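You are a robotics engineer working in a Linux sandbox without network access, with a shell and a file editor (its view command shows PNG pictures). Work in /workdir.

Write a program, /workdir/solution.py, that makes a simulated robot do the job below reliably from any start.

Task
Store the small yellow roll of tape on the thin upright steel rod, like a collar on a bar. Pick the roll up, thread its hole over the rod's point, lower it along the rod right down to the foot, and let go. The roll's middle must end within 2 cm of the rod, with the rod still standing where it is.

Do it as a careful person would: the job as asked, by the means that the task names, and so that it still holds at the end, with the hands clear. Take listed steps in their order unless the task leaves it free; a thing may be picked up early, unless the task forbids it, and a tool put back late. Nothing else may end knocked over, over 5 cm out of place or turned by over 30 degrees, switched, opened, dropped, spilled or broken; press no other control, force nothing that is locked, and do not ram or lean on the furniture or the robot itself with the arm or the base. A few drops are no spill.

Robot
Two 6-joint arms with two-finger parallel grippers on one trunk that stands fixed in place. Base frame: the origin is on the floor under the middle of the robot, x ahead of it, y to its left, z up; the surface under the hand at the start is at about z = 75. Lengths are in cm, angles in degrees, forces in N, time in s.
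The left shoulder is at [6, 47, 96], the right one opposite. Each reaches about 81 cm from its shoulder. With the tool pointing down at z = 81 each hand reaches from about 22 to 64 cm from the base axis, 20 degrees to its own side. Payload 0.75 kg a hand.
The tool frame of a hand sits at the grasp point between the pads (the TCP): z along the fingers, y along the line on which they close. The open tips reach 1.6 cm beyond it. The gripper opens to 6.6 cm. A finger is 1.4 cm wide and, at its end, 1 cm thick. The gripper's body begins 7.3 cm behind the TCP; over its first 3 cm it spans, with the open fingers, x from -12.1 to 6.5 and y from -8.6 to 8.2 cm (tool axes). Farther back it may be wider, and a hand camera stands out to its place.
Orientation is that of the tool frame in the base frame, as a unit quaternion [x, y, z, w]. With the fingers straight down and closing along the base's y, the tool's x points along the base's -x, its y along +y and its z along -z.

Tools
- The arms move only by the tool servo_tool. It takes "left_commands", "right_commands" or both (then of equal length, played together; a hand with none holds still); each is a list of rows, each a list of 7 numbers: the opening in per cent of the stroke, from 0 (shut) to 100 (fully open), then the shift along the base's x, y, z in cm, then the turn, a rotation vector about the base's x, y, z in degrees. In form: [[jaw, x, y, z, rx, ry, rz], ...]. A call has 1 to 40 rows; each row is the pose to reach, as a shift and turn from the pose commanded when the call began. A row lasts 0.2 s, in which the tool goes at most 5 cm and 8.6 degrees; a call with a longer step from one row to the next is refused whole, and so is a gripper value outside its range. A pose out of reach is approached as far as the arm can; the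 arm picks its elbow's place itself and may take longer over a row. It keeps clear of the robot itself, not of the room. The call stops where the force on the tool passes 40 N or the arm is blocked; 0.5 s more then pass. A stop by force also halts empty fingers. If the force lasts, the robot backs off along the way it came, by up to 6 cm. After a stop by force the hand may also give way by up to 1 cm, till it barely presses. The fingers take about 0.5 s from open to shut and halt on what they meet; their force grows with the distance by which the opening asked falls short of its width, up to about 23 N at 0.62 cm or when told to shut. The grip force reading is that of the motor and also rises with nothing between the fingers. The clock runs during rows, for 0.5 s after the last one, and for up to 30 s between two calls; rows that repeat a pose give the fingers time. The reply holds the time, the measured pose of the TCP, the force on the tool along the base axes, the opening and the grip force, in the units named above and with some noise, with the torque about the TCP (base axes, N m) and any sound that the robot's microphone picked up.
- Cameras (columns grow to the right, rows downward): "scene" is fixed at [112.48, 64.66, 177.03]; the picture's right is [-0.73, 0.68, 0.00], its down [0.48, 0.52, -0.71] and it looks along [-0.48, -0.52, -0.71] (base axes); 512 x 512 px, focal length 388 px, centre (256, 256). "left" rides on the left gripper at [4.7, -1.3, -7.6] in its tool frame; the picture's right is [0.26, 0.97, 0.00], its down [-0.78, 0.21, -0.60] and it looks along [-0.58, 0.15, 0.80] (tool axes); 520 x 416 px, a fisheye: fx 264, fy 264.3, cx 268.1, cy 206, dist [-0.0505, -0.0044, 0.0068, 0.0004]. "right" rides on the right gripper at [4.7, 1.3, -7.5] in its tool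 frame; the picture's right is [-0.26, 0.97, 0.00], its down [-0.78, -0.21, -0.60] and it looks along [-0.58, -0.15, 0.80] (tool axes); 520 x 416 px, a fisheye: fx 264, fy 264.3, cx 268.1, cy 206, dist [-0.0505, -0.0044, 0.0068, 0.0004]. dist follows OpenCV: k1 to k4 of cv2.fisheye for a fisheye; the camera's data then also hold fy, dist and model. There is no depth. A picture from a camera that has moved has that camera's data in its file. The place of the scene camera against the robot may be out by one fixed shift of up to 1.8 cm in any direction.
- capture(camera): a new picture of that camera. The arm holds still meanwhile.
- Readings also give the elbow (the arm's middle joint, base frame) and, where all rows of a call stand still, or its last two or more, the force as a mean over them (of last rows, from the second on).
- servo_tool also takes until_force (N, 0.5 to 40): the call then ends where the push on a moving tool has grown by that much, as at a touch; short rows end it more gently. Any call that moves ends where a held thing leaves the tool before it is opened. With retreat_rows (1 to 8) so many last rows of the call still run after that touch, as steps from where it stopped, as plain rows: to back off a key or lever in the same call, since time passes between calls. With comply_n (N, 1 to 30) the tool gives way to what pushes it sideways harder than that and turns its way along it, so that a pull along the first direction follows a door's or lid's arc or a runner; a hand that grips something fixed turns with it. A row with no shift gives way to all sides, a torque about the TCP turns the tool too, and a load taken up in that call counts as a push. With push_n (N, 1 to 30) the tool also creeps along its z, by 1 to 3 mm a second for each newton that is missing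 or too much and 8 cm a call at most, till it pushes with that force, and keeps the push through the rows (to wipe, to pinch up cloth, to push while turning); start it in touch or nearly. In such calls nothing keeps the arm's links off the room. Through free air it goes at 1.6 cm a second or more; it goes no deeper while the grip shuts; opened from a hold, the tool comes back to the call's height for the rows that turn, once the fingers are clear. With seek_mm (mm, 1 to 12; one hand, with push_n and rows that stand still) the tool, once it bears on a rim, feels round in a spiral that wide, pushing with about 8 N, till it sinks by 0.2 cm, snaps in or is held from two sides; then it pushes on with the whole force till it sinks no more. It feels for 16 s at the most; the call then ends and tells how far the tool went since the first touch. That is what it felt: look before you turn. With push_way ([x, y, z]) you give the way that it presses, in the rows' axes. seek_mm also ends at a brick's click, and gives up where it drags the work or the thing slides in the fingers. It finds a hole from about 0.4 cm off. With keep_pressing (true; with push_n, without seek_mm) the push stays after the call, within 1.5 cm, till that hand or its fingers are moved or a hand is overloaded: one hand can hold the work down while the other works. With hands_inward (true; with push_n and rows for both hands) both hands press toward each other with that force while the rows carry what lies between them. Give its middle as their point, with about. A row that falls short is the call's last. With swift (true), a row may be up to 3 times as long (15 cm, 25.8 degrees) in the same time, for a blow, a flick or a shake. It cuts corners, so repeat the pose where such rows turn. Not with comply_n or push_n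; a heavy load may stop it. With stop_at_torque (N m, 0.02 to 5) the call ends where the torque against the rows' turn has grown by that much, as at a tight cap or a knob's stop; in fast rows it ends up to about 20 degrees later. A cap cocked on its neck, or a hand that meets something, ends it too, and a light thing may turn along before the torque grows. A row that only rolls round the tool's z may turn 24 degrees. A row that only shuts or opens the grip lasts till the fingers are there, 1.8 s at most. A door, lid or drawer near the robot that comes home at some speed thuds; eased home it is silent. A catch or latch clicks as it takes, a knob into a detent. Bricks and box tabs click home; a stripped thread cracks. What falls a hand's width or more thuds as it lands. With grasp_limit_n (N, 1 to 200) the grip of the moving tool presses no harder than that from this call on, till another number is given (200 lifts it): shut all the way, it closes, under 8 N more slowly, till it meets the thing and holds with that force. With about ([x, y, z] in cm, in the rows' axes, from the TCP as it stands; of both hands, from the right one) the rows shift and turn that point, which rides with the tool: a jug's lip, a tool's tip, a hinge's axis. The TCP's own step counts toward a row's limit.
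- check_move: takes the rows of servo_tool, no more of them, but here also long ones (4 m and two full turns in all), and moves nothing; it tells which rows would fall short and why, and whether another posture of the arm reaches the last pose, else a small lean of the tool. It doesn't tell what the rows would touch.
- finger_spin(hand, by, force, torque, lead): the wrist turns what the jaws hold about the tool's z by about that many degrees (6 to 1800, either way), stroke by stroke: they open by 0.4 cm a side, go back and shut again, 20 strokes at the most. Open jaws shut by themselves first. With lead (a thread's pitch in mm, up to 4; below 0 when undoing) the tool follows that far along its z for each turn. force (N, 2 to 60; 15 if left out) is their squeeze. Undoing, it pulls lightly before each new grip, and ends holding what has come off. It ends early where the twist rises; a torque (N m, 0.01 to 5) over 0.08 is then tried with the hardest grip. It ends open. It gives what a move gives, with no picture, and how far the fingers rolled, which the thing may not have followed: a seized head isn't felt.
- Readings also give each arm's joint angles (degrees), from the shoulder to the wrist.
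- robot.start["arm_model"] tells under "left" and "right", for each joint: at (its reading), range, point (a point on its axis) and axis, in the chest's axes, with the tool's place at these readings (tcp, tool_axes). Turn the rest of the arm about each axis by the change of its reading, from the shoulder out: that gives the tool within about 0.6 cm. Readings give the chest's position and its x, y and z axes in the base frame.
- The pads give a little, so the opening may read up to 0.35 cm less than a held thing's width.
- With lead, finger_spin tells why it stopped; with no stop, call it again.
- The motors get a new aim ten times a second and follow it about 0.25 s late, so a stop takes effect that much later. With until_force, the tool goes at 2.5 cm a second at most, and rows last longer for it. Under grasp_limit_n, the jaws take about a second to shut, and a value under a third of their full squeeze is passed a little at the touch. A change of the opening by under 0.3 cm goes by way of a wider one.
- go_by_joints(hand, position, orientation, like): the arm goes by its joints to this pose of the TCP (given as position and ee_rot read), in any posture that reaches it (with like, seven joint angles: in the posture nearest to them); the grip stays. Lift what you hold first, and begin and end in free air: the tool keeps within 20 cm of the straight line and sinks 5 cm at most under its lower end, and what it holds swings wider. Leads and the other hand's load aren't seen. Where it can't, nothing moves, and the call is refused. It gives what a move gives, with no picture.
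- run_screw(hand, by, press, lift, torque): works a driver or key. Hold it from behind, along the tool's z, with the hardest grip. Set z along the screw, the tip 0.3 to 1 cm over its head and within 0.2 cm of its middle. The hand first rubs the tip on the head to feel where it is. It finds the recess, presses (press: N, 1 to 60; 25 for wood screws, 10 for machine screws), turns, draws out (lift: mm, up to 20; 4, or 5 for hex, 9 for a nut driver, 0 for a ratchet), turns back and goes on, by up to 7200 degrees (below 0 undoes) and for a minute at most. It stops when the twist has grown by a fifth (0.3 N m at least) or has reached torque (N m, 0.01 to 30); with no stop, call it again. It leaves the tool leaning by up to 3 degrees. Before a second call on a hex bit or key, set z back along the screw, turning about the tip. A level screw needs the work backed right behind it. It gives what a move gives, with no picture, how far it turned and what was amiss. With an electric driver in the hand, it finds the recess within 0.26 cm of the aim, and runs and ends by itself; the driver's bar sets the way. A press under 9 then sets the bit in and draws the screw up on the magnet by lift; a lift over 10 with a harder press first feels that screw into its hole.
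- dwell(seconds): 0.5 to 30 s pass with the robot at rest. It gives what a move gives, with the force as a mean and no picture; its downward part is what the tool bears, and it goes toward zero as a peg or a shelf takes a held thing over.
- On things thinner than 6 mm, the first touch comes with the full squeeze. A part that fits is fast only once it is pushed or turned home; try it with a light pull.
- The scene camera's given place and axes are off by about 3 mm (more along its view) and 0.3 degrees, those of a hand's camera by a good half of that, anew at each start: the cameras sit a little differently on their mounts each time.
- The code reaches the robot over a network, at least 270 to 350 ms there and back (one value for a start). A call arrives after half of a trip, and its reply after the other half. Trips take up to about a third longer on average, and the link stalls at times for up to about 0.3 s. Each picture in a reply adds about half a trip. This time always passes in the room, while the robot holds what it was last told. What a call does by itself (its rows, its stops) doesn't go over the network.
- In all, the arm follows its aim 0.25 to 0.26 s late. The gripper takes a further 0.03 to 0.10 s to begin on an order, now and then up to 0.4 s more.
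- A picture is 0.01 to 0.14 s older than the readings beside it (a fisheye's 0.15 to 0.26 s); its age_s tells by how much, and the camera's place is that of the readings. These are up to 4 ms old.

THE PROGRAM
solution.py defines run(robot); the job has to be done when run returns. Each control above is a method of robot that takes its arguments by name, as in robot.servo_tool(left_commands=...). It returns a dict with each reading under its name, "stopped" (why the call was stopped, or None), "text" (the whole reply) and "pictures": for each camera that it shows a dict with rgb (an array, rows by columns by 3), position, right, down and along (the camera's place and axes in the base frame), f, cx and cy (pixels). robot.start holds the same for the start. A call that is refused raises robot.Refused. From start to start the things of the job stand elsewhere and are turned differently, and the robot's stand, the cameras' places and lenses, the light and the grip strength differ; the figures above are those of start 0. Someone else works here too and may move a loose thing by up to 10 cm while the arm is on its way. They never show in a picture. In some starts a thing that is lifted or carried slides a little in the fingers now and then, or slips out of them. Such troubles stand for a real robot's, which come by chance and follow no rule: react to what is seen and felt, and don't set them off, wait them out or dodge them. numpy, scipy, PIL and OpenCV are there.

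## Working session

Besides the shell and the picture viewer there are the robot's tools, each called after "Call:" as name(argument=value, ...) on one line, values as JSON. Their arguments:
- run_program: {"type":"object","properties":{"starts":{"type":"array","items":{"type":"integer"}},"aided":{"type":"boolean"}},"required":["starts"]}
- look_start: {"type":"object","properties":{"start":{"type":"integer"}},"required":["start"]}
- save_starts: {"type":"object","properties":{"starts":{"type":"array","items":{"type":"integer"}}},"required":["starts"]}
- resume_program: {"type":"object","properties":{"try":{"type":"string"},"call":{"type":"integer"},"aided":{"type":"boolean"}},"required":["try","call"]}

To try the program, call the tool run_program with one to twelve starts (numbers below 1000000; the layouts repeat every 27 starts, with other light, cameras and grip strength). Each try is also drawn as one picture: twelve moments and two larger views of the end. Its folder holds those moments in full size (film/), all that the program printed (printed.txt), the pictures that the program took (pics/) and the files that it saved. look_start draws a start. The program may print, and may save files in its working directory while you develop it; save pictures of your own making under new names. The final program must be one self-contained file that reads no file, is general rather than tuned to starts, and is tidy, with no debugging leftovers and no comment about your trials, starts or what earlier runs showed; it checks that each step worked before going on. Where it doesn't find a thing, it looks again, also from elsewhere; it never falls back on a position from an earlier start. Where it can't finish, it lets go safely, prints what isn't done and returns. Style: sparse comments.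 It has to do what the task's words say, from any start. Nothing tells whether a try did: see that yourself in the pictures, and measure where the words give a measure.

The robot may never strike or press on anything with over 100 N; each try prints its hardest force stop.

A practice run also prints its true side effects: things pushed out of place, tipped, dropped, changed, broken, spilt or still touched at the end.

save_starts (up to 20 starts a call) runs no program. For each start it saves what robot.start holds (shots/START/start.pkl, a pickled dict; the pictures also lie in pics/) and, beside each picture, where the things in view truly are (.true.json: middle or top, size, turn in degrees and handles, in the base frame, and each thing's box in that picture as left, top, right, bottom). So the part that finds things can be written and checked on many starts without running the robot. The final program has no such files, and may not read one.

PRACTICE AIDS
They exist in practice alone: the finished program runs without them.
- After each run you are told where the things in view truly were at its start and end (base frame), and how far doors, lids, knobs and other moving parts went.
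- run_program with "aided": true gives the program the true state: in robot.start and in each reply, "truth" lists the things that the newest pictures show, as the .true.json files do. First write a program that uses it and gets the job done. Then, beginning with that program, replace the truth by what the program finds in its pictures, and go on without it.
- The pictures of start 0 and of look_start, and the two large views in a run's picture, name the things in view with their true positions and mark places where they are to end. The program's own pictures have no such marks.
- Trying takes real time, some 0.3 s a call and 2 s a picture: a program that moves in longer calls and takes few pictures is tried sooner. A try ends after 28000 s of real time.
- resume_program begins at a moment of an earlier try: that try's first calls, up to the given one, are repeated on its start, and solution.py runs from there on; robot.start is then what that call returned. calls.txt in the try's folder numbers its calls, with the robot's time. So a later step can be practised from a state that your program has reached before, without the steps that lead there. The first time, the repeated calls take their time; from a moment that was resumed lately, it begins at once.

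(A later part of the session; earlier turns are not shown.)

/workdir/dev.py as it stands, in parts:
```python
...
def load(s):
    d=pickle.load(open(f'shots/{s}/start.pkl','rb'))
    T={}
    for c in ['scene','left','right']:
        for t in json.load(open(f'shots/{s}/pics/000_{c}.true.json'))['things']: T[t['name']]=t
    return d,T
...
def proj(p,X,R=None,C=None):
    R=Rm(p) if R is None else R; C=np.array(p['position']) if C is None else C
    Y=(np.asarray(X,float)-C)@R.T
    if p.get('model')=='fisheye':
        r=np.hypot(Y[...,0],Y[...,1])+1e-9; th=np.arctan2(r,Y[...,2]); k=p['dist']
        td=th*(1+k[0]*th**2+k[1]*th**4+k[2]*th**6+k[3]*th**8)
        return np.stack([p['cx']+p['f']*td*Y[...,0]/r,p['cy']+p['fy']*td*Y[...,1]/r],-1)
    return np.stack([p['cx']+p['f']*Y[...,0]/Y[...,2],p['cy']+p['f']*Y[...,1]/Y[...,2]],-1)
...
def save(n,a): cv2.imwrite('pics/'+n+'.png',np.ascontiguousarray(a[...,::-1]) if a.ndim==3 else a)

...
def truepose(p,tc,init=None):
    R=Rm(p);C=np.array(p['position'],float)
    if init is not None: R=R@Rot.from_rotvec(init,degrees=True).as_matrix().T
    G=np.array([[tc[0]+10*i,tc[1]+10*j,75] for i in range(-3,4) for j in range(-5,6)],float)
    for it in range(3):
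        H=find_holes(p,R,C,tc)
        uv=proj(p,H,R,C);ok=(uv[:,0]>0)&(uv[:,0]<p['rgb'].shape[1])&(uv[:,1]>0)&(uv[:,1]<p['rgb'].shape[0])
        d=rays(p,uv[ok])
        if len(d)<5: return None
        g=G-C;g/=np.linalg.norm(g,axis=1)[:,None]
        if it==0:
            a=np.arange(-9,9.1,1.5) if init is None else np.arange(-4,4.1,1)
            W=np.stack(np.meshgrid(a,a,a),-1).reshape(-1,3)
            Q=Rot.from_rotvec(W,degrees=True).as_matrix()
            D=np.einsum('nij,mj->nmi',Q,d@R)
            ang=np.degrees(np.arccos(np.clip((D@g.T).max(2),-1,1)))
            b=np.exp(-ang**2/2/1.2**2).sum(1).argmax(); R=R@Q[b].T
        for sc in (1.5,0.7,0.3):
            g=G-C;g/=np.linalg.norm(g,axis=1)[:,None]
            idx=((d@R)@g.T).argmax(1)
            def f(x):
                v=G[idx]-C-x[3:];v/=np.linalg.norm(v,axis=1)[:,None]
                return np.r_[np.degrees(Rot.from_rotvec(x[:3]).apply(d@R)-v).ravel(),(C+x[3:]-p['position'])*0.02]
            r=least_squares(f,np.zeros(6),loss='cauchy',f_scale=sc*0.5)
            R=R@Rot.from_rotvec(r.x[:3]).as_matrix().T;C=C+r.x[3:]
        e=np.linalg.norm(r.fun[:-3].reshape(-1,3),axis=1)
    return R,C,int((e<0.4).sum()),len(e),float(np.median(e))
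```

View /workdir/pics/a.png

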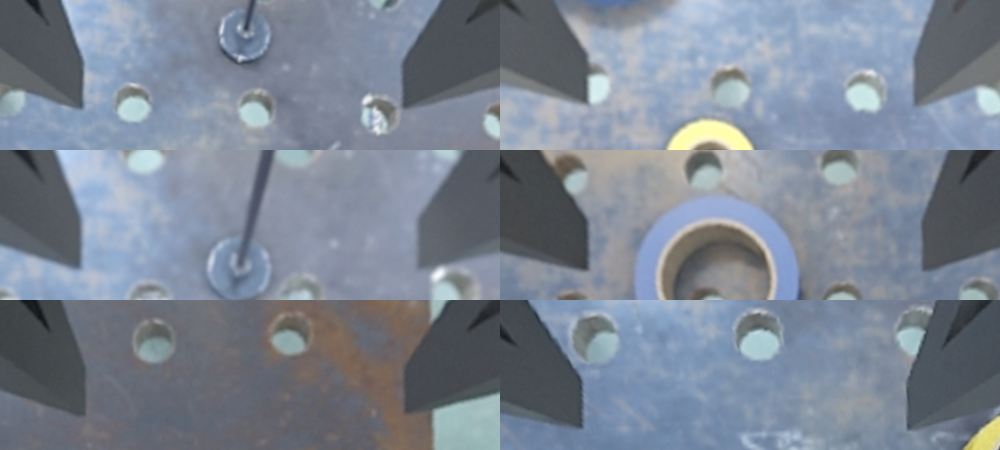

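```bash
cd /workdir; cat > t7.py <<'E'
from dev import *
np.set_printoptions(precision=0,suppress=True,linewidth=200)
tiles=[]
for s in range(40):
    d,T=load(s)
    for c in ['scene','left','right']:
        th=[t for t in json.load(open(f'shots/{s}/pics/000_{c}.true.json'))['things'] if t['name']=='insulating tape']
        if not th: continue
        b=th[0]['box'];im=d['pictures'][c]['rgb']
        cx,cy=(b[0]+b[2])//2,(b[1]+b[3])//2;k=max(b[2]-b[0],b[3]-b[1])*3//4+2
        pad=np.pad(im,((100,100),(100,100),(0,0)))
        cr=pad[cy+100-k:cy+100+k,cx+100-k:cx+100+k]
        if cr.size: tiles.append(cv2.resize(cr,(100,100)))
while len(tiles)%15: tiles.append(tiles[0]*0)
save('a',np.vstack([np.hstack(tiles[i:i+15]) for i in range(0,len(tiles),15)]))
L={r['tag']:r['pictures'].get('left') for r in pickle.load(open('runs/003_start18/log.pkl','rb'))}
im=L['pre4']['rgb'][::-1,::-1]
print(im[252:342:4,210])
E
python3 t7.py | tr '\n' ' '
```

```text
Traceback (most recent call last):
  File "/workdir/t7.py", line 9, in <module>
    b=th[0]['box'];im=d['pictures'][c]['rgb']
      ~~~~~^^^^^^^
KeyError: 'box'
```

View /workdir/pics/a.png

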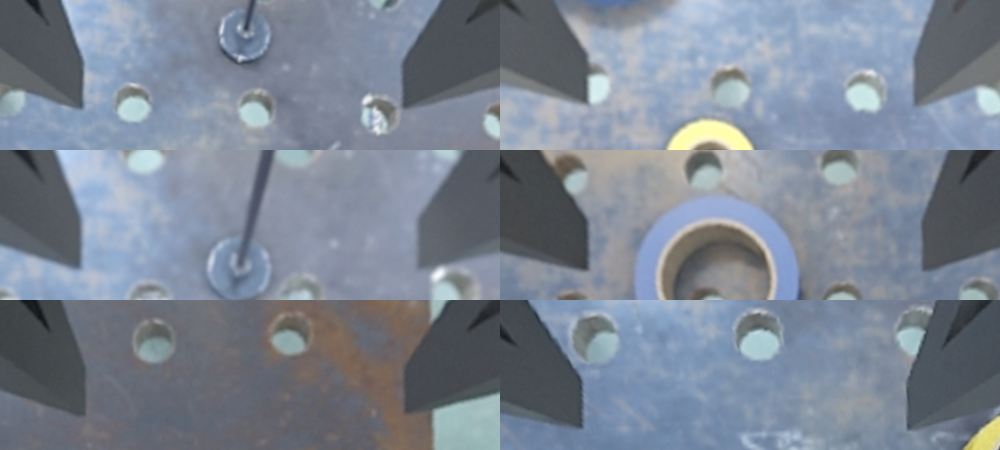

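```bash
cd /workdir; sed -i "s/if t\['name'\]=='insulating tape'\]/if t['name']=='insulating tape' and 'box' in t]/" t7.py; python3 t7.py | tr '\n' ' '
```

```text
[[172 181 192]  [160 171 182]  [255 255 224]  [255 255 226]  [255 255 219]  [255 255 215]  [255 255 217]  [255 255 211]  [141 130  49]  [133 119  32]  [127 114  33]  [119 108  30]  [109  99  28]  [100  92  21]  [ 95  86  18]  [ 90  81  16]  [ 82  74  12]  [ 68  61  12]  [ 44  46  47]  [ 44  49  54]  [ 49  54  61]  [ 52  58  67]  [ 61  67  79]] 
```

View /workdir/pics/a.png

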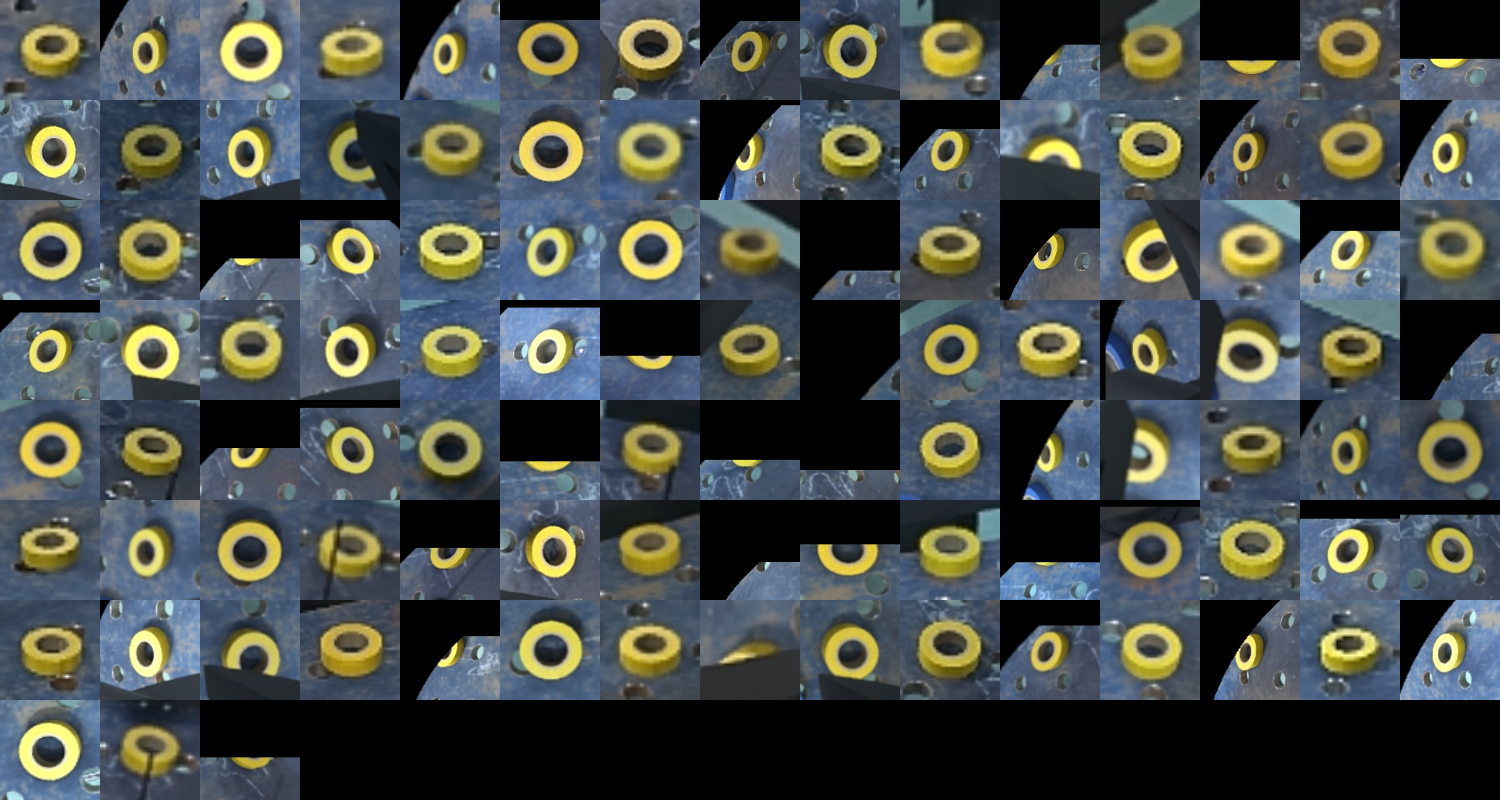

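```bash
mkdir -p /workdir/src; cd /workdir; cat > src/a_see.py <<'E'
"""Put the yellow roll of tape over the upright rod and lower it to the rod's foot.

The rod is taller than the fingers are long, so the roll is gripped across its
diameter with the hand leaning back: the rod then passes in front of the hand's
body. Every picture is registered to the grid of holes in the table top, which
takes out the error of the arm's readings. Lengths in cm, angles in degrees.
"""
from collections import namedtuple

import cv2
import numpy as np
from scipy import ndimage
from scipy.optimize import least_squares
from scipy.spatial.transform import Rotation

UP = np.array([0.0, 0.0, 1.0])
TABLE = 75.0
GRID_STEP, GRID_HOLE_R = 10.0, 1.4
ROLL_R, ROLL_HOLE_R, ROLL_H = 3.1, 1.65, 1.9
ROD_R, ROD_H, FOOT_R, FOOT_H = 0.3, 13.7, 2.0, 0.8
BLUE_R, BLUE_H = 5.6, 2.5


def unit(v):
    return v / (np.linalg.norm(v, axis=-1, keepdims=True) + 1e-12)


def turn(rotvec):
    return Rotation.from_rotvec(rotvec, degrees=True).as_matrix()


def angle_between(a, b):
    return np.degrees(np.arccos(np.clip(np.dot(unit(a), unit(b)), -1, 1)))


def lattice(*axes):
    return np.stack(np.meshgrid(*axes, indexing="ij"), -1).reshape(-1, len(axes))


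def span(half, step):
    n = round(half / step)
    return np.arange(-n, n + 1) * step


def at_height(xy, z):
    xy = np.asarray(xy, float)[..., :2]
    return np.concatenate([xy, np.full(xy.shape[:-1] + (1,), z)], -1)


def sample(image, uv):
    flat = np.nan_to_num(uv.reshape(-1, 2)).clip(-1e4, 1e4).astype(np.float32)
    padded = np.pad(flat, ((0, -len(flat) % 512), (0, 0))).reshape(-1, 512, 2)
    out = cv2.remap(image, padded, None, cv2.INTER_LINEAR, borderMode=cv2.BORDER_REPLICATE)
    return out.reshape((-1,) + image.shape[2:])[:len(flat)].reshape(uv.shape[:-1] + image.shape[2:])


class View:
    """A picture with its lens and pose; the columns of R are the camera's axes."""

    def __init__(self, picture):
        self.rgb = np.asarray(picture["rgb"], np.float32)[..., :3]
        self.C = np.array(picture["position"], float)
        axes = np.array([picture["right"], picture["down"], picture["along"]], float).T
        self.R = Rotation.from_matrix(axes).as_matrix()
        self.f = np.array([picture["f"], picture.get("fy", picture["f"])], float)
        self.centre = np.array([picture["cx"], picture["cy"]], float)
        self.dist = picture["dist"] if picture.get("model") == "fisheye" else None
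        lit = (self.rgb.max(2) > 6) | (self.dist is None)
        lit = ndimage.binary_erosion(ndimage.binary_fill_holes(lit), iterations=3)
        self.lit = lit.astype(np.float32)

    def stretch(self, theta):
        k, t = self.dist, theta ** 2
        return 1 + t * (k[0] + t * (k[1] + t * (k[2] + t * k[3])))

    def project(self, points):
        p = (points - self.C) @ self.R
        if self.dist is None:
            return self.centre + self.f * p[..., :2] / np.maximum(p[..., 2:], 1e-3)
        r = np.hypot(p[..., 0], p[..., 1]) + 1e-9
        theta = np.minimum(np.arctan2(r, p[..., 2]), 1.6)
        return self.centre + self.f * p[..., :2] * (theta * self.stretch(theta) / r)[..., None]

    def rays(self, uv):
        xy = (np.asarray(uv, float) - self.centre) / self.f
        r = np.linalg.norm(xy, axis=-1, keepdims=True) + 1e-9
        theta = np.arctan(r) if self.dist is None else r
        for _ in range(0 if self.dist is None else 6):
            theta = r / self.stretch(theta)
        return np.concatenate([xy / r * np.sin(theta), np.cos(theta)], -1) @ self.R.T

    def meet(self, rays, z):
        return self.C + rays * ((z - self.C[2]) / np.minimum(rays[..., 2:], -1e-3))

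    def shows(self, uv):
        return sample(self.lit, uv) > 0.99

    def from_above(self, z, step):
        """The plane at height z as a map: its points, their colours, and which are in view."""
        xs, ys = np.arange(10, 105, step), np.arange(-68, 68, step)
        points = at_height(lattice(xs, ys), z).reshape(len(xs), len(ys), 3)
        uv = self.project(points)
        return points, sample(self.rgb, uv), self.shows(uv)


# ---------------------------------------------------------------- the table's grid of holes

def ring_response(image, radius):
    """How well the edges round each pixel follow a circle of this radius, from -1 to 1."""
    image = cv2.GaussianBlur(image, (0, 0), 0.7)
    g0, g1 = cv2.Sobel(image, cv2.CV_32F, 0, 1), cv2.Sobel(image, cv2.CV_32F, 1, 0)
    j00, j11, j01 = (g0 * g0).sum(2), (g1 * g1).sum(2), (g0 * g1).sum(2)
    weight = 1 / (j00 + j11 + 40 ** 2)
    k = int(radius + 4)
    a0, a1 = np.mgrid[-k:k + 1, -k:k + 1]
    ring = np.exp(-(np.hypot(a0, a1) - radius) ** 2 / 1.3)
    ring, twice = ring / ring.sum(), 2 * np.arctan2(a1, a0)
    return (cv2.filter2D((j00 - j11) * weight, -1, ring * np.cos(twice))
            + cv2.filter2D(2 * j01 * weight, -1, ring * np.sin(twice)))


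def find_holes(view, step=0.2):
    points, image, seen = view.from_above(TABLE, step)
    score = ring_response(image, GRID_HOLE_R / step)
    peaks = (score == ndimage.maximum_filter(score, 25)) & (score > 0.33) & seen
    i, j = np.nonzero(peaks[1:-1, 1:-1])
    i, j = i + 1, j + 1
    holes = points[i, j]
    for axis, (di, dj) in enumerate(((1, 0), (0, 1))):
        before, after = score[i - di, j - dj], score[i + di, j + dj]
        holes[:, axis] += step * (before - after) / (2 * (before + after - 2 * score[i, j]) - 1e-9)
    return holes


class Grid:
    """The holes of the table top, used as a map to correct camera poses."""

    def __init__(self, holes):
        middle = np.median(holes[:, :2], 0)
        best = -1
        for angle, scale in lattice(span(45, 0.25), 1 + span(0.04, 0.005)):
            axes = turn(angle * UP)[:2, :2]
            waves = np.exp(2j * np.pi * scale * (holes[:, :2] - middle) @ axes / GRID_STEP).sum(0)
            if np.abs(waves).sum() > best:
                best, self.axes = np.abs(waves).sum(), axes
                self.origin = middle + axes @ np.angle(waves) * GRID_STEP / (2 * np.pi)

    def cells(self, points):
        return (points[..., :2] - self.origin) @ self.axes / GRID_STEP

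    def nearest(self, points):
        return at_height(self.origin + np.round(self.cells(points)) @ self.axes.T * GRID_STEP, TABLE)

    def register(self, view, doubt_deg, doubt_cm):
        """Corrects the view's pose; leaves it and returns False if the holes don't confirm one."""
        R0, C0 = view.R, view.C
        matched = 0
        for round_ in range(2 if doubt_deg < 5 else 3):
            holes = find_holes(view)
            if len(holes) < 8:
                matched = 0
                break
            rays = unit(holes - view.C)
            if round_ == 0:
                rays = self.align(view, rays, doubt_deg)
            for tolerance in (0.8, 0.35, 0.15):
                rays, errors = self.refine(view, rays, tolerance, C0, doubt_cm)
            matched = (errors < 0.4).sum()
        tilt = np.degrees(Rotation.from_matrix(view.R @ R0.T).magnitude())
        good = (matched >= max(9, 0.35 * len(holes)) and tilt < 1.6 * doubt_deg
                and np.linalg.norm(view.C - C0) < 2 * doubt_cm)
        if not good:
            view.R, view.C = R0, C0
        return bool(good)

    def align(self, view, rays, doubt_deg):
        steps = np.linspace(-doubt_deg, doubt_deg, 15)
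        turns = turn(lattice(steps, steps, steps))
        cells = self.cells(view.meet(np.einsum("nij,mj->nmi", turns, rays), TABLE))
        waves = (np.exp(2j * np.pi * cells) * np.abs(rays[:, 2:])).sum(1)
        best = np.abs(waves).sum(1).argmax()
        view.R = turns[best] @ view.R
        view.C = view.C - at_height(self.axes @ np.angle(waves[best]) * GRID_STEP / (2 * np.pi), 0)
        return rays @ turns[best].T

    def refine(self, view, rays, tolerance, C0, doubt_cm):
        targets = self.nearest(view.meet(rays, TABLE))

        def residuals(x):
            off = np.degrees(rays @ turn(x[:3]).T - unit(targets - view.C - x[3:]))
            return np.r_[off.ravel(), 0.05 * (view.C + x[3:] - C0) / doubt_cm]

        fit = least_squares(residuals, np.zeros(6), loss="cauchy", f_scale=tolerance, max_nfev=25)
        view.R, view.C = turn(fit.x[:3]) @ view.R, view.C + fit.x[3:]
        return rays @ turn(fit.x[:3]).T, np.linalg.norm(fit.fun[:-3].reshape(-1, 3), axis=1)


# ---------------------------------------------------------------- the rod and the blue roll

def rod_score(view, places, levels=12):
    """Evidence for a dark upright line of the rod's size at each place, up to 1."""
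    grey = np.log(cv2.GaussianBlur(view.rgb.mean(2), (0, 0), 0.5) + 8)
    heights = np.r_[np.linspace(FOOT_H + 0.9, ROD_H - 0.7, levels), -1.5, ROD_H + 0.7, ROD_H + 1.7]
    weights = np.r_[np.full(levels, 1 / levels), -0.06, -0.06, -0.06]
    base = at_height(places, TABLE)
    side = unit(np.cross(UP, base - view.C))
    total = np.zeros(len(places))
    for height, weight in zip(heights, weights):
        middle = view.project(base + height * UP)
        across = view.project(base + height * UP + ROD_R * side) - middle
        radius = np.linalg.norm(across, axis=1, keepdims=True) + 1e-9
        inner, outer = across * np.maximum(1 - 1.5 / radius, 0), across * (1 + 1.5 / radius)
        contrast = np.minimum(*[sample(grey, middle + s * outer) - sample(grey, middle + s * inner)
                                for s in (-1, 1)])
        total += weight * np.tanh(contrast / 0.15).clip(-0.3 if weight > 0 else 0) * view.shows(middle)
    return total


def locate_rod(views, near, reach, step):
    """The place within reach of near that best explains the views, and its score in each."""
    places = near[:2] + lattice(span(reach, step), span(reach, step))
    best = places[sum(rod_score(v, places) for v in views).argmax()]
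    places = best + lattice(span(3 * step, step / 5), span(3 * step, step / 5))
    total = sum(rod_score(v, places, 30) for v in views)
    place = np.average(places, 0, np.exp((total - total.max()) / 0.03))
    return place, np.array([rod_score(v, place[None], 30)[0] for v in views])


def find_blue_roll(view, step=0.4):
    points, image, seen = view.from_above(TABLE + BLUE_H, step)
    blue = (image[..., 2] - image[..., :2].mean(2)) / (image[..., 2] + 25) * seen
    r = np.hypot(*np.mgrid[-20:21, -20:21]) * step
    ring, core, around = (r > 4.3) & (r < 5.3), (r > 2.8) & (r < 3.8), (r > 6.2) & (r < 8)
    mean = [cv2.filter2D(blue, -1, m / m.sum()) for m in (ring, core, around)]
    score = np.minimum(mean[0] - mean[1], 2 * (mean[0] - mean[2]))
    best = np.unravel_index(score.argmax(), score.shape)
    return points[best][:2], score[best]


# ---------------------------------------------------------------- the yellow roll

Roll = namedtuple("Roll", "centre axis quality")


def yellow_patch(view):
    """Pixel at the middle of the yellow patch whose size best suits the roll on the table."""
    r, g, b = np.moveaxis(cv2.GaussianBlur(view.rgb, (0, 0), 0.6), 2, 0)
    low = np.minimum(r, g)
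    strong = (low - b > 0.36 * low) & (low - b > 28) & (g > 0.72 * r)
    pale = (low > 200) & (low - b > 18)
    labels, count = ndimage.label(cv2.dilate((strong | pale).astype(np.uint8), np.ones((3, 3), np.uint8)))
    best, best_score = None, 0.15
    for k in np.nonzero(np.bincount(labels[strong], minlength=count + 1) > 25)[0]:
        pixels = np.argwhere((labels == k) & (strong | pale))[:, ::-1].astype(np.float32)
        hull = cv2.moments(cv2.convexHull(pixels))
        if hull["m00"] < 20:
            continue
        middle = np.array([hull["m10"], hull["m01"]]) / hull["m00"]
        ray = view.rays(middle)
        place = view.meet(ray, TABLE + ROLL_H / 2)
        area = np.pi * ROLL_R ** 2 * -ray[2] + 2 * ROLL_R * ROLL_H * np.hypot(ray[0], ray[1])
        ratio = len(pixels) / max(area * (view.f[0] / np.linalg.norm(place - view.C)) ** 2, 1e-6)
        score = min(ratio, 1 / ratio ** 2)
        if 10 < place[0] < 105 and abs(place[1]) < 68 and score > best_score:
            best, best_score = middle, score
    return best


class RollFitter:
    """Fits the edges of a roll to one picture."""

    WALL, RIM, FACE = 0, 1, 2
    KIND = np.repeat([WALL, WALL, RIM, FACE, FACE], [24, 8, 24, 20, 20])

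    def __init__(self, view):
        self.view = view
        r, g, b = np.moveaxis(cv2.GaussianBlur(view.rgb, (0, 0), 0.7), 2, 0)
        self.features = np.dstack([(np.minimum(r, g) - b) / 30, g / 60, (r + g - 1.2 * b) / 80])

    def outline(self, centres, axes):
        """Pixels on the roll's edges, unit steps across them toward the dimmer side, and visibility."""
        eye = self.view.C - centres
        axes = axes * np.where((eye * axes).sum(1, keepdims=True) < 0, -1, 1)
        above = (eye * axes).sum(1, keepdims=True)
        level = eye - above * axes
        e1 = unit(level)
        e2 = np.cross(axes, e1)
        half = np.arccos(np.minimum(ROLL_R / (np.linalg.norm(level, axis=1, keepdims=True) + 1e-9), 1))
        near, sides = half * np.linspace(-0.95, 0.95, 24), half * np.repeat([-1, 1], 4)
        far = np.pi + (np.pi - half) * np.linspace(-0.95, 0.95, 20)
        hole = 0 * half + np.linspace(0, 2 * np.pi, 20, endpoint=False)
        t = np.hstack([near, sides, near, far, hole])[..., None]
        radius = np.repeat([ROLL_R, ROLL_HOLE_R], [76, 20])[:, None]
        height = ROLL_H * np.r_[np.full(24, -0.5), np.tile([-0.3, -0.1, 0.1, 0.3], 2), np.full(64, 0.5)]
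        e1, e2, axes = e1[:, None], e2[:, None], axes[:, None]
        points = centres[:, None] + radius * (np.cos(t) * e1 + np.sin(t) * e2) + height[:, None] * axes
        along = np.cos(t) * e2 - np.sin(t) * e1
        along[:, 24:28], along[:, 28:32], along[:, 76:] = -axes, axes, -along[:, 76:]
        uv = self.view.project(points)
        tangent = unit(self.view.project(points + 0.01 * along) - uv)
        visible = self.view.shows(uv) & ((self.KIND != self.FACE) | (above > ROLL_H / 2 + 0.4))
        return uv, np.stack([-tangent[..., 1], tangent[..., 0]], -1), visible

    def contrast(self, uv, normal, width):
        step = sample(self.features, uv - width * normal) - sample(self.features, uv + width * normal)
        return step[..., np.arange(len(self.KIND)), self.KIND]

    def best_of(self, centres, axes, width):
        uv, normal, visible = self.outline(centres, np.broadcast_to(axes, centres.shape))
        return (np.tanh(self.contrast(uv, normal, width)).clip(0) * visible).sum(1).argmax()

    def refine(self, pose_of, x):
        """pose_of(x) gives a centre and an axis; x is tuned to the edges found near its outline."""
        def outline(x):
            return [a[0] for a in self.outline(*[p[None] for p in pose_of(x)])]

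        for reach in (5, 3, 2, 2):
            uv, normal, visible = outline(x)
            shifts = span(reach, 0.2)
            profile = self.contrast(uv + shifts[:, None, None] * normal, normal, 1.2)
            peak = profile.argmax(0)
            found = visible & (profile.max(0) > 0.25) & (peak > 0) & (peak < len(shifts) - 1)
            if found.sum() < 15:
                return Roll(*pose_of(x), 0.0)
            edges = uv + shifts[peak, None] * normal
            fit = least_squares(lambda y: ((outline(y)[0] - edges) * normal).sum(1)[found], x,
                                loss="cauchy", f_scale=0.8, max_nfev=15)
            x = fit.x
        return Roll(*pose_of(x), (np.abs(fit.fun) < 1.5).sum() / max(visible.sum(), 70))

    def lying(self, near, reach=1.5):
        """The roll lying flat close to the point near."""
        centres = near + at_height(lattice(span(reach, 0.1), span(reach, 0.1)), 0)
        return self.refine(lambda x: (x, UP), centres[self.best_of(centres, UP, 2.5)])

    def free(self, roll):
        """The fit with the roll's tilt left free as well."""
        return self.refine(lambda x: (x[:3], unit(roll.axis + np.cross(x[3:], [0, 0, 1]))),
                           np.r_[roll.centre, 0, 0, 0])

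    def held(self, tcp, R, centre, lean):
        """The roll between the pads, near a centre and a lean that are given in the tool's axes."""
        def pose_of(x):
            axis = np.stack([-np.sin(np.radians(x[..., 3])), 0 * x[..., 3], -np.cos(np.radians(x[..., 3]))], -1)
            return tcp + x[..., :3] @ R.T, axis @ R.T

        tries = np.r_[centre, lean] + lattice(span(1.2, 0.15), [0], span(1.2, 0.15), span(20, 4))
        return self.refine(pose_of, tries[self.best_of(*pose_of(tries), 3)])
E
cat > t8.py <<'E'
import sys,time;sys.path.insert(0,'src')
from a_see import *
from dev import load
np.set_printoptions(precision=2,suppress=True,linewidth=200)
for s in range(int(sys.argv[1]),int(sys.argv[2])):
    d,T=load(s);t0=time.time()
    v=View(d['pictures']['scene']);g=Grid(find_holes(v));ok=g.register(v,1.5,2.5)
    tc=np.array(T['welding table top']['top']);off=(g.nearest(tc)-tc)[:2]
    o=f"{s} {int(ok)} off{off}"
    for h in ['left','right']:
        w=View(d['pictures'][h]);C0=w.C;k=g.register(w,9,2.5);o+=f" {h[0]}{int(k)}{(w.C-C0)[:2]-off}"
    pl=lattice(np.arange(20,80,.3),np.arange(-55,55,.3));sc=rod_score(v,pl)
    b=pl[sc.argmax()];p,q=locate_rod([v],b,1,.2)
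    far=np.linalg.norm(pl-off-T['thin pointed rod']['centre'][:2],axis=1)>12
    o+=f" rod{p-off-T['thin pointed rod']['centre'][:2]} {q[0]:.2f}/{sc[far].max():.2f}"
    y=yellow_patch(v);o+=f" tape{None if y is None else v.meet(v.rays(y),76)[:2]-off-T['insulating tape']['centre'][:2]}"
    p,q=find_blue_roll(v);o+=f" blue{p-off-T['masking tape']['centre'][:2] if 'masking tape' in T else p} {q:.2f} {time.time()-t0:.1f}s"
    print(o)
E
python3 t8.py 0 40
```

```text
0 1 off[0.34 0.13] l1[-0.24  0.13] r1[-0.13 -0.48] rod[-0.21 -0.19] 1.00/0.33 tape[-0.05 -0.31] blue[ 0.06 -0.03] 0.37 3.8s
1 1 off[-1.68 -0.28] l1[0.29 0.18] r1[-0.01 -0.09] rod[2.1 0.3] 0.97/0.30 tape[0.18 0.33] blue[-0.12  0.18] 0.22 3.8s
2 1 off[ 0.78 -0.35] l1[ 0.14 -0.33] r1[ 0.47 -0.61] rod[ 0.26 -0.37] 0.99/0.72 tape[ 0.08 -0.17] blue[ 0.22 -0.15] 0.14 3.4s
3 1 off[ 0.93 -0.25] l1[0.29 0.72] r1[-0.23  0.63] rod[-0.38  0.27] 0.95/0.63 tape[-0.32 -0.14] blue[-0.23  0.15] 0.36 3.7s
4 1 off[-0.78  0.33] l1[0.74 0.43] r1[-0.11  0.07] rod[-0.35  0.63] 0.98/0.26 tape[-0.03 -0.03] blue[-0.22 -0.03] 0.27 3.2s
5 1 off[-0.74  1.09] l1[-0.23 -0.42] r1[-0.29 -0.01] rod[-0.18  0.08] 1.00/0.96 tape[-0.28  0.05] blue[-0.06  0.11] 0.45 3.2s
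6 1 off[ 0.47 -1.63] l1[0.74 0.53] r1[ 0.68 -0.33] rod[-0.49 -0.65] 0.97/0.46 tape[-0.04 -0.1 ] blue[-0.27 -0.27] 0.33 2.7s
7 1 off[-0.57  0.38] l1[0.35 0.28] r1[-0.14 -0.19] rod[-0.27  0.11] 1.00/0.30 tape[-0.03  0.03] blue[-0.13  0.02] 0.33 3.5s
8 1 off[-2.12 -0.05] l1[0.33 0.41] r0[2.12 0.05] rod[-0.18  0.09] 0.96/0.36 tape[-0.3   0.13] blue[ 48.4 -14.8] 0.21 3.2s
9 1 off[-0.72 -0.81] l1[-0.02  0.02] r1[ 0.73 -0.35] rod[-0.07 -0.11] 1.00/0.29 tape[-0.07  0.12] blue[-0.08 -0.09] 0.25 3.7s
10 1 off[0.44 0.05] l1[ 0.38 -0.14] r0[-0.44 -0.05] rod[-0.38  0.24] 0.99/0.83 tape[-0.12  0.14] blue[-0.24 -0.05] 0.40 3.5s
11 1 off[-0.34 -0.55] l1[0.66 0.11] r1[0.09 0.49] rod[-0.19  0.13] 0.99/0.24 tape[-0.19  0.08] blue[0.04 0.15] 0.48 3.9s
12 1 off[-1.09 -0.03] l1[0.31 0.26] r1[ 0.1  -0.15] rod[-0.04  0.17] 0.99/0.94 tape[-0.14  0.27] blue[-0.21  0.03] 0.41 3.8s
13 1 off[ 0.07 -0.95] l1[1.05 0.47] r1[ 0.17 -0.46] rod[-0.66  0.22] 0.99/0.31 tape[ 0.07 -0.01] blue[-0.17 -0.15] 0.18 3.1s
14 1 off[-0.83 -1.82] l1[-0.24 -0.54] r1[-0.06  0.65] rod[-0.18 -0.16] 0.99/0.44 tape[0.27 0.33] blue[-0.37 -0.18] 0.13 3.5s
15 1 off[-2.19 -0.58] l1[ 0.08 -0.15] r1[ 0.75 -0.9 ] rod[1.11 0.48] 0.99/0.38 tape[0.49 0.29] blue[-0.21 -0.22] 0.13 2.4s
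16 1 off[-0.24  0.3 ] l1[0.59 0.44] r1[0.27 0.37] rod[-0.21 -0.02] 0.95/0.43 tape[-0.27 -0.01] blue[ 0.04 -0.1 ] 0.31 2.5s
17 1 off[-0.68 -1.98] l1[ 0.51 -0.16] r1[ 0.52 -0.56] rod[-0.56 -0.21] 0.96/0.46 tape[-0.32 -0.04] blue[-0.02 -0.02] 0.26 2.5s
18 1 off[-1.05 -0.9 ] l1[ 0.47 -0.43] r1[-0.17  0.11] rod[-0.22  0.32] 0.99/0.71 tape[-0.24  0.19] blue[0.05 0.3 ] 0.37 3.3s
19 1 off[-0.2   1.85] l1[-0.22  0.32] r1[-0.33 -0.01] rod[-0.46  0.22] 1.00/0.30 tape[ 0.07 -0.13] blue[ 0.2  -0.05] 0.35 2.7s
20 1 off[-0.34  1.93] l1[ 0.13 -0.15] r1[ 0.17 -0.11] rod[ 0.27 -1.36] 0.91/0.57 tape[-0.12 -0.02] blue[ 0.14 -0.13] 0.46 3.0s
21 1 off[-0.81  0.41] l1[-0.3  -0.24] r1[-0.16  0.37] rod[-0.6   0.15] 0.99/0.38 tape[0.09 0.1 ] blue[-0.19  0.09] 0.32 2.4s
22 1 off[-1.84 -1.34] l1[ 0.29 -0.17] r1[ 0.59 -0.44] rod[-0.4  -0.18] 0.95/0.37 tape[ 0.07 -0.03] blue[-0.16 -0.06] 0.26 2.4s
23 1 off[-2.4   0.25] l1[ 0.74 -0.24] r1[0.31 0.06] rod[-0.32  0.03] 1.00/0.32 tape[-0.03  0.03] blue[-0.2  -0.15] 0.18 2.6s
24 1 off[-0.22 -0.61] l1[0.46 0.3 ] r1[-0.37  0.41] rod[ 0.08 -0.06] 0.92/0.64 tape[ 0.16 -0.17] blue[-0.08  0.01] 0.23 2.7s
25 1 off[ 0.38 -1.09] l1[0.24 0.24] r1[-0.16  0.52] rod[-0.37  0.15] 0.99/0.21 tape[-0.4   0.21] blue[-0.28  0.09] 0.27 2.7s
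26 1 off[-1.03  1.63] l1[-0.43 -1.31] r1[ 0.3  -0.83] rod[-0.54  0.09] 0.99/0.41 tape[-0.04 -0.26] blue[ 55.2 -28.4] 0.51 2.5s
27 1 off[0.1  0.43] l1[0.02 0.09] r1[ 0.14 -0.66] rod[-0.5  -0.26] 0.95/0.42 tape[0.2 0.1] blue[0.3  0.07] 0.30 2.6s
28 1 off[-1.27 -1.38] l1[0.44 0.11] r1[ 0.04 -0.14] rod[2.05 0.5 ] 0.96/0.36 tape[-0.04  0.18] blue[-0.53  0.08] 0.22 2.4s
29 1 off[0.38 0.63] l1[0.5 0.1] r1[ 0.31 -0.49] rod[-0.44  0.14] 0.94/0.32 tape[-0.16  0.23] blue[-0.18  0.07] 0.21 2.5s
30 1 off[-0.3  -0.09] l1[0.07 0.92] r1[-0.23  0.65] rod[-0.38  0.32] 1.00/0.34 tape[ 0.1  -0.19] blue[ 0.2  -0.01] 0.31 2.6s
31 1 off[-1.61  0.77] l1[0.5 0.4] r1[-0.21  0.06] rod[-0.12  0.08] 0.99/0.48 tape[-0.37 -0.03] blue[-0.19 -0.07] 0.27 2.6s
32 1 off[-1.73 -0.24] l1[ 0.38 -0.36] r1[0.09 0.23] rod[-0.16  0.01] 0.99/0.86 tape[-0.29  0.03] blue[-0.27 -0.16] 0.35 3.4s
33 1 off[-0.8   0.56] l1[0.57 0.51] r1[ 0.49 -0.43] rod[0.13 0.07] 1.00/0.32 tape[0.03 0.11] blue[-0.2  -0.06] 0.35 2.9s
34 1 off[-0.49  1.41] l1[ 0.02 -0.24] r1[ 0.16 -0.36] rod[-0.37  0.17] 1.00/0.38 tape[ 0.11 -0.22] blue[0.19 0.19] 0.37 3.1s
35 1 off[ 0.44 -0.9 ] l1[0.36 0.1 ] r1[0.05 1.  ] rod[-0.3  -0.28] 0.99/0.37 tape[-0.1  -0.09] blue[-0.24 -0.  ] 0.19 3.7s
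36 1 off[-1.52  0.08] l1[-0.02 -0.32] r1[ 0.78 -0.45] rod[-0.04 -0.08] 0.95/0.61 tape[ 0.   -0.04] blue[-0.08 -0.18] 0.29 3.4s
37 1 off[ 0.45 -0.34] l1[ 0.56 -0.25] r0[-0.45  0.34] rod[-0.27  0.19] 0.98/0.53 tape[-0.17  0.19] blue[-0.25 -0.06] 0.36 3.3s
38 1 off[-1.97  1.07] l1[0.48 0.32] r1[-0.33  0.47] rod[-0.35 -0.25] 1.00/0.52 tape[-0.04  0.21] blue[-0.33 -0.27] 0.25 3.2s
39 1 off[-1.72  0.36] l1[ 0.15 -0.18] r1[ 0.2  -0.18] rod[-0.37  0.18] 0.98/0.34 tape[-0.49  0.22] blue[0.02 0.04] 0.23 3.7s
```

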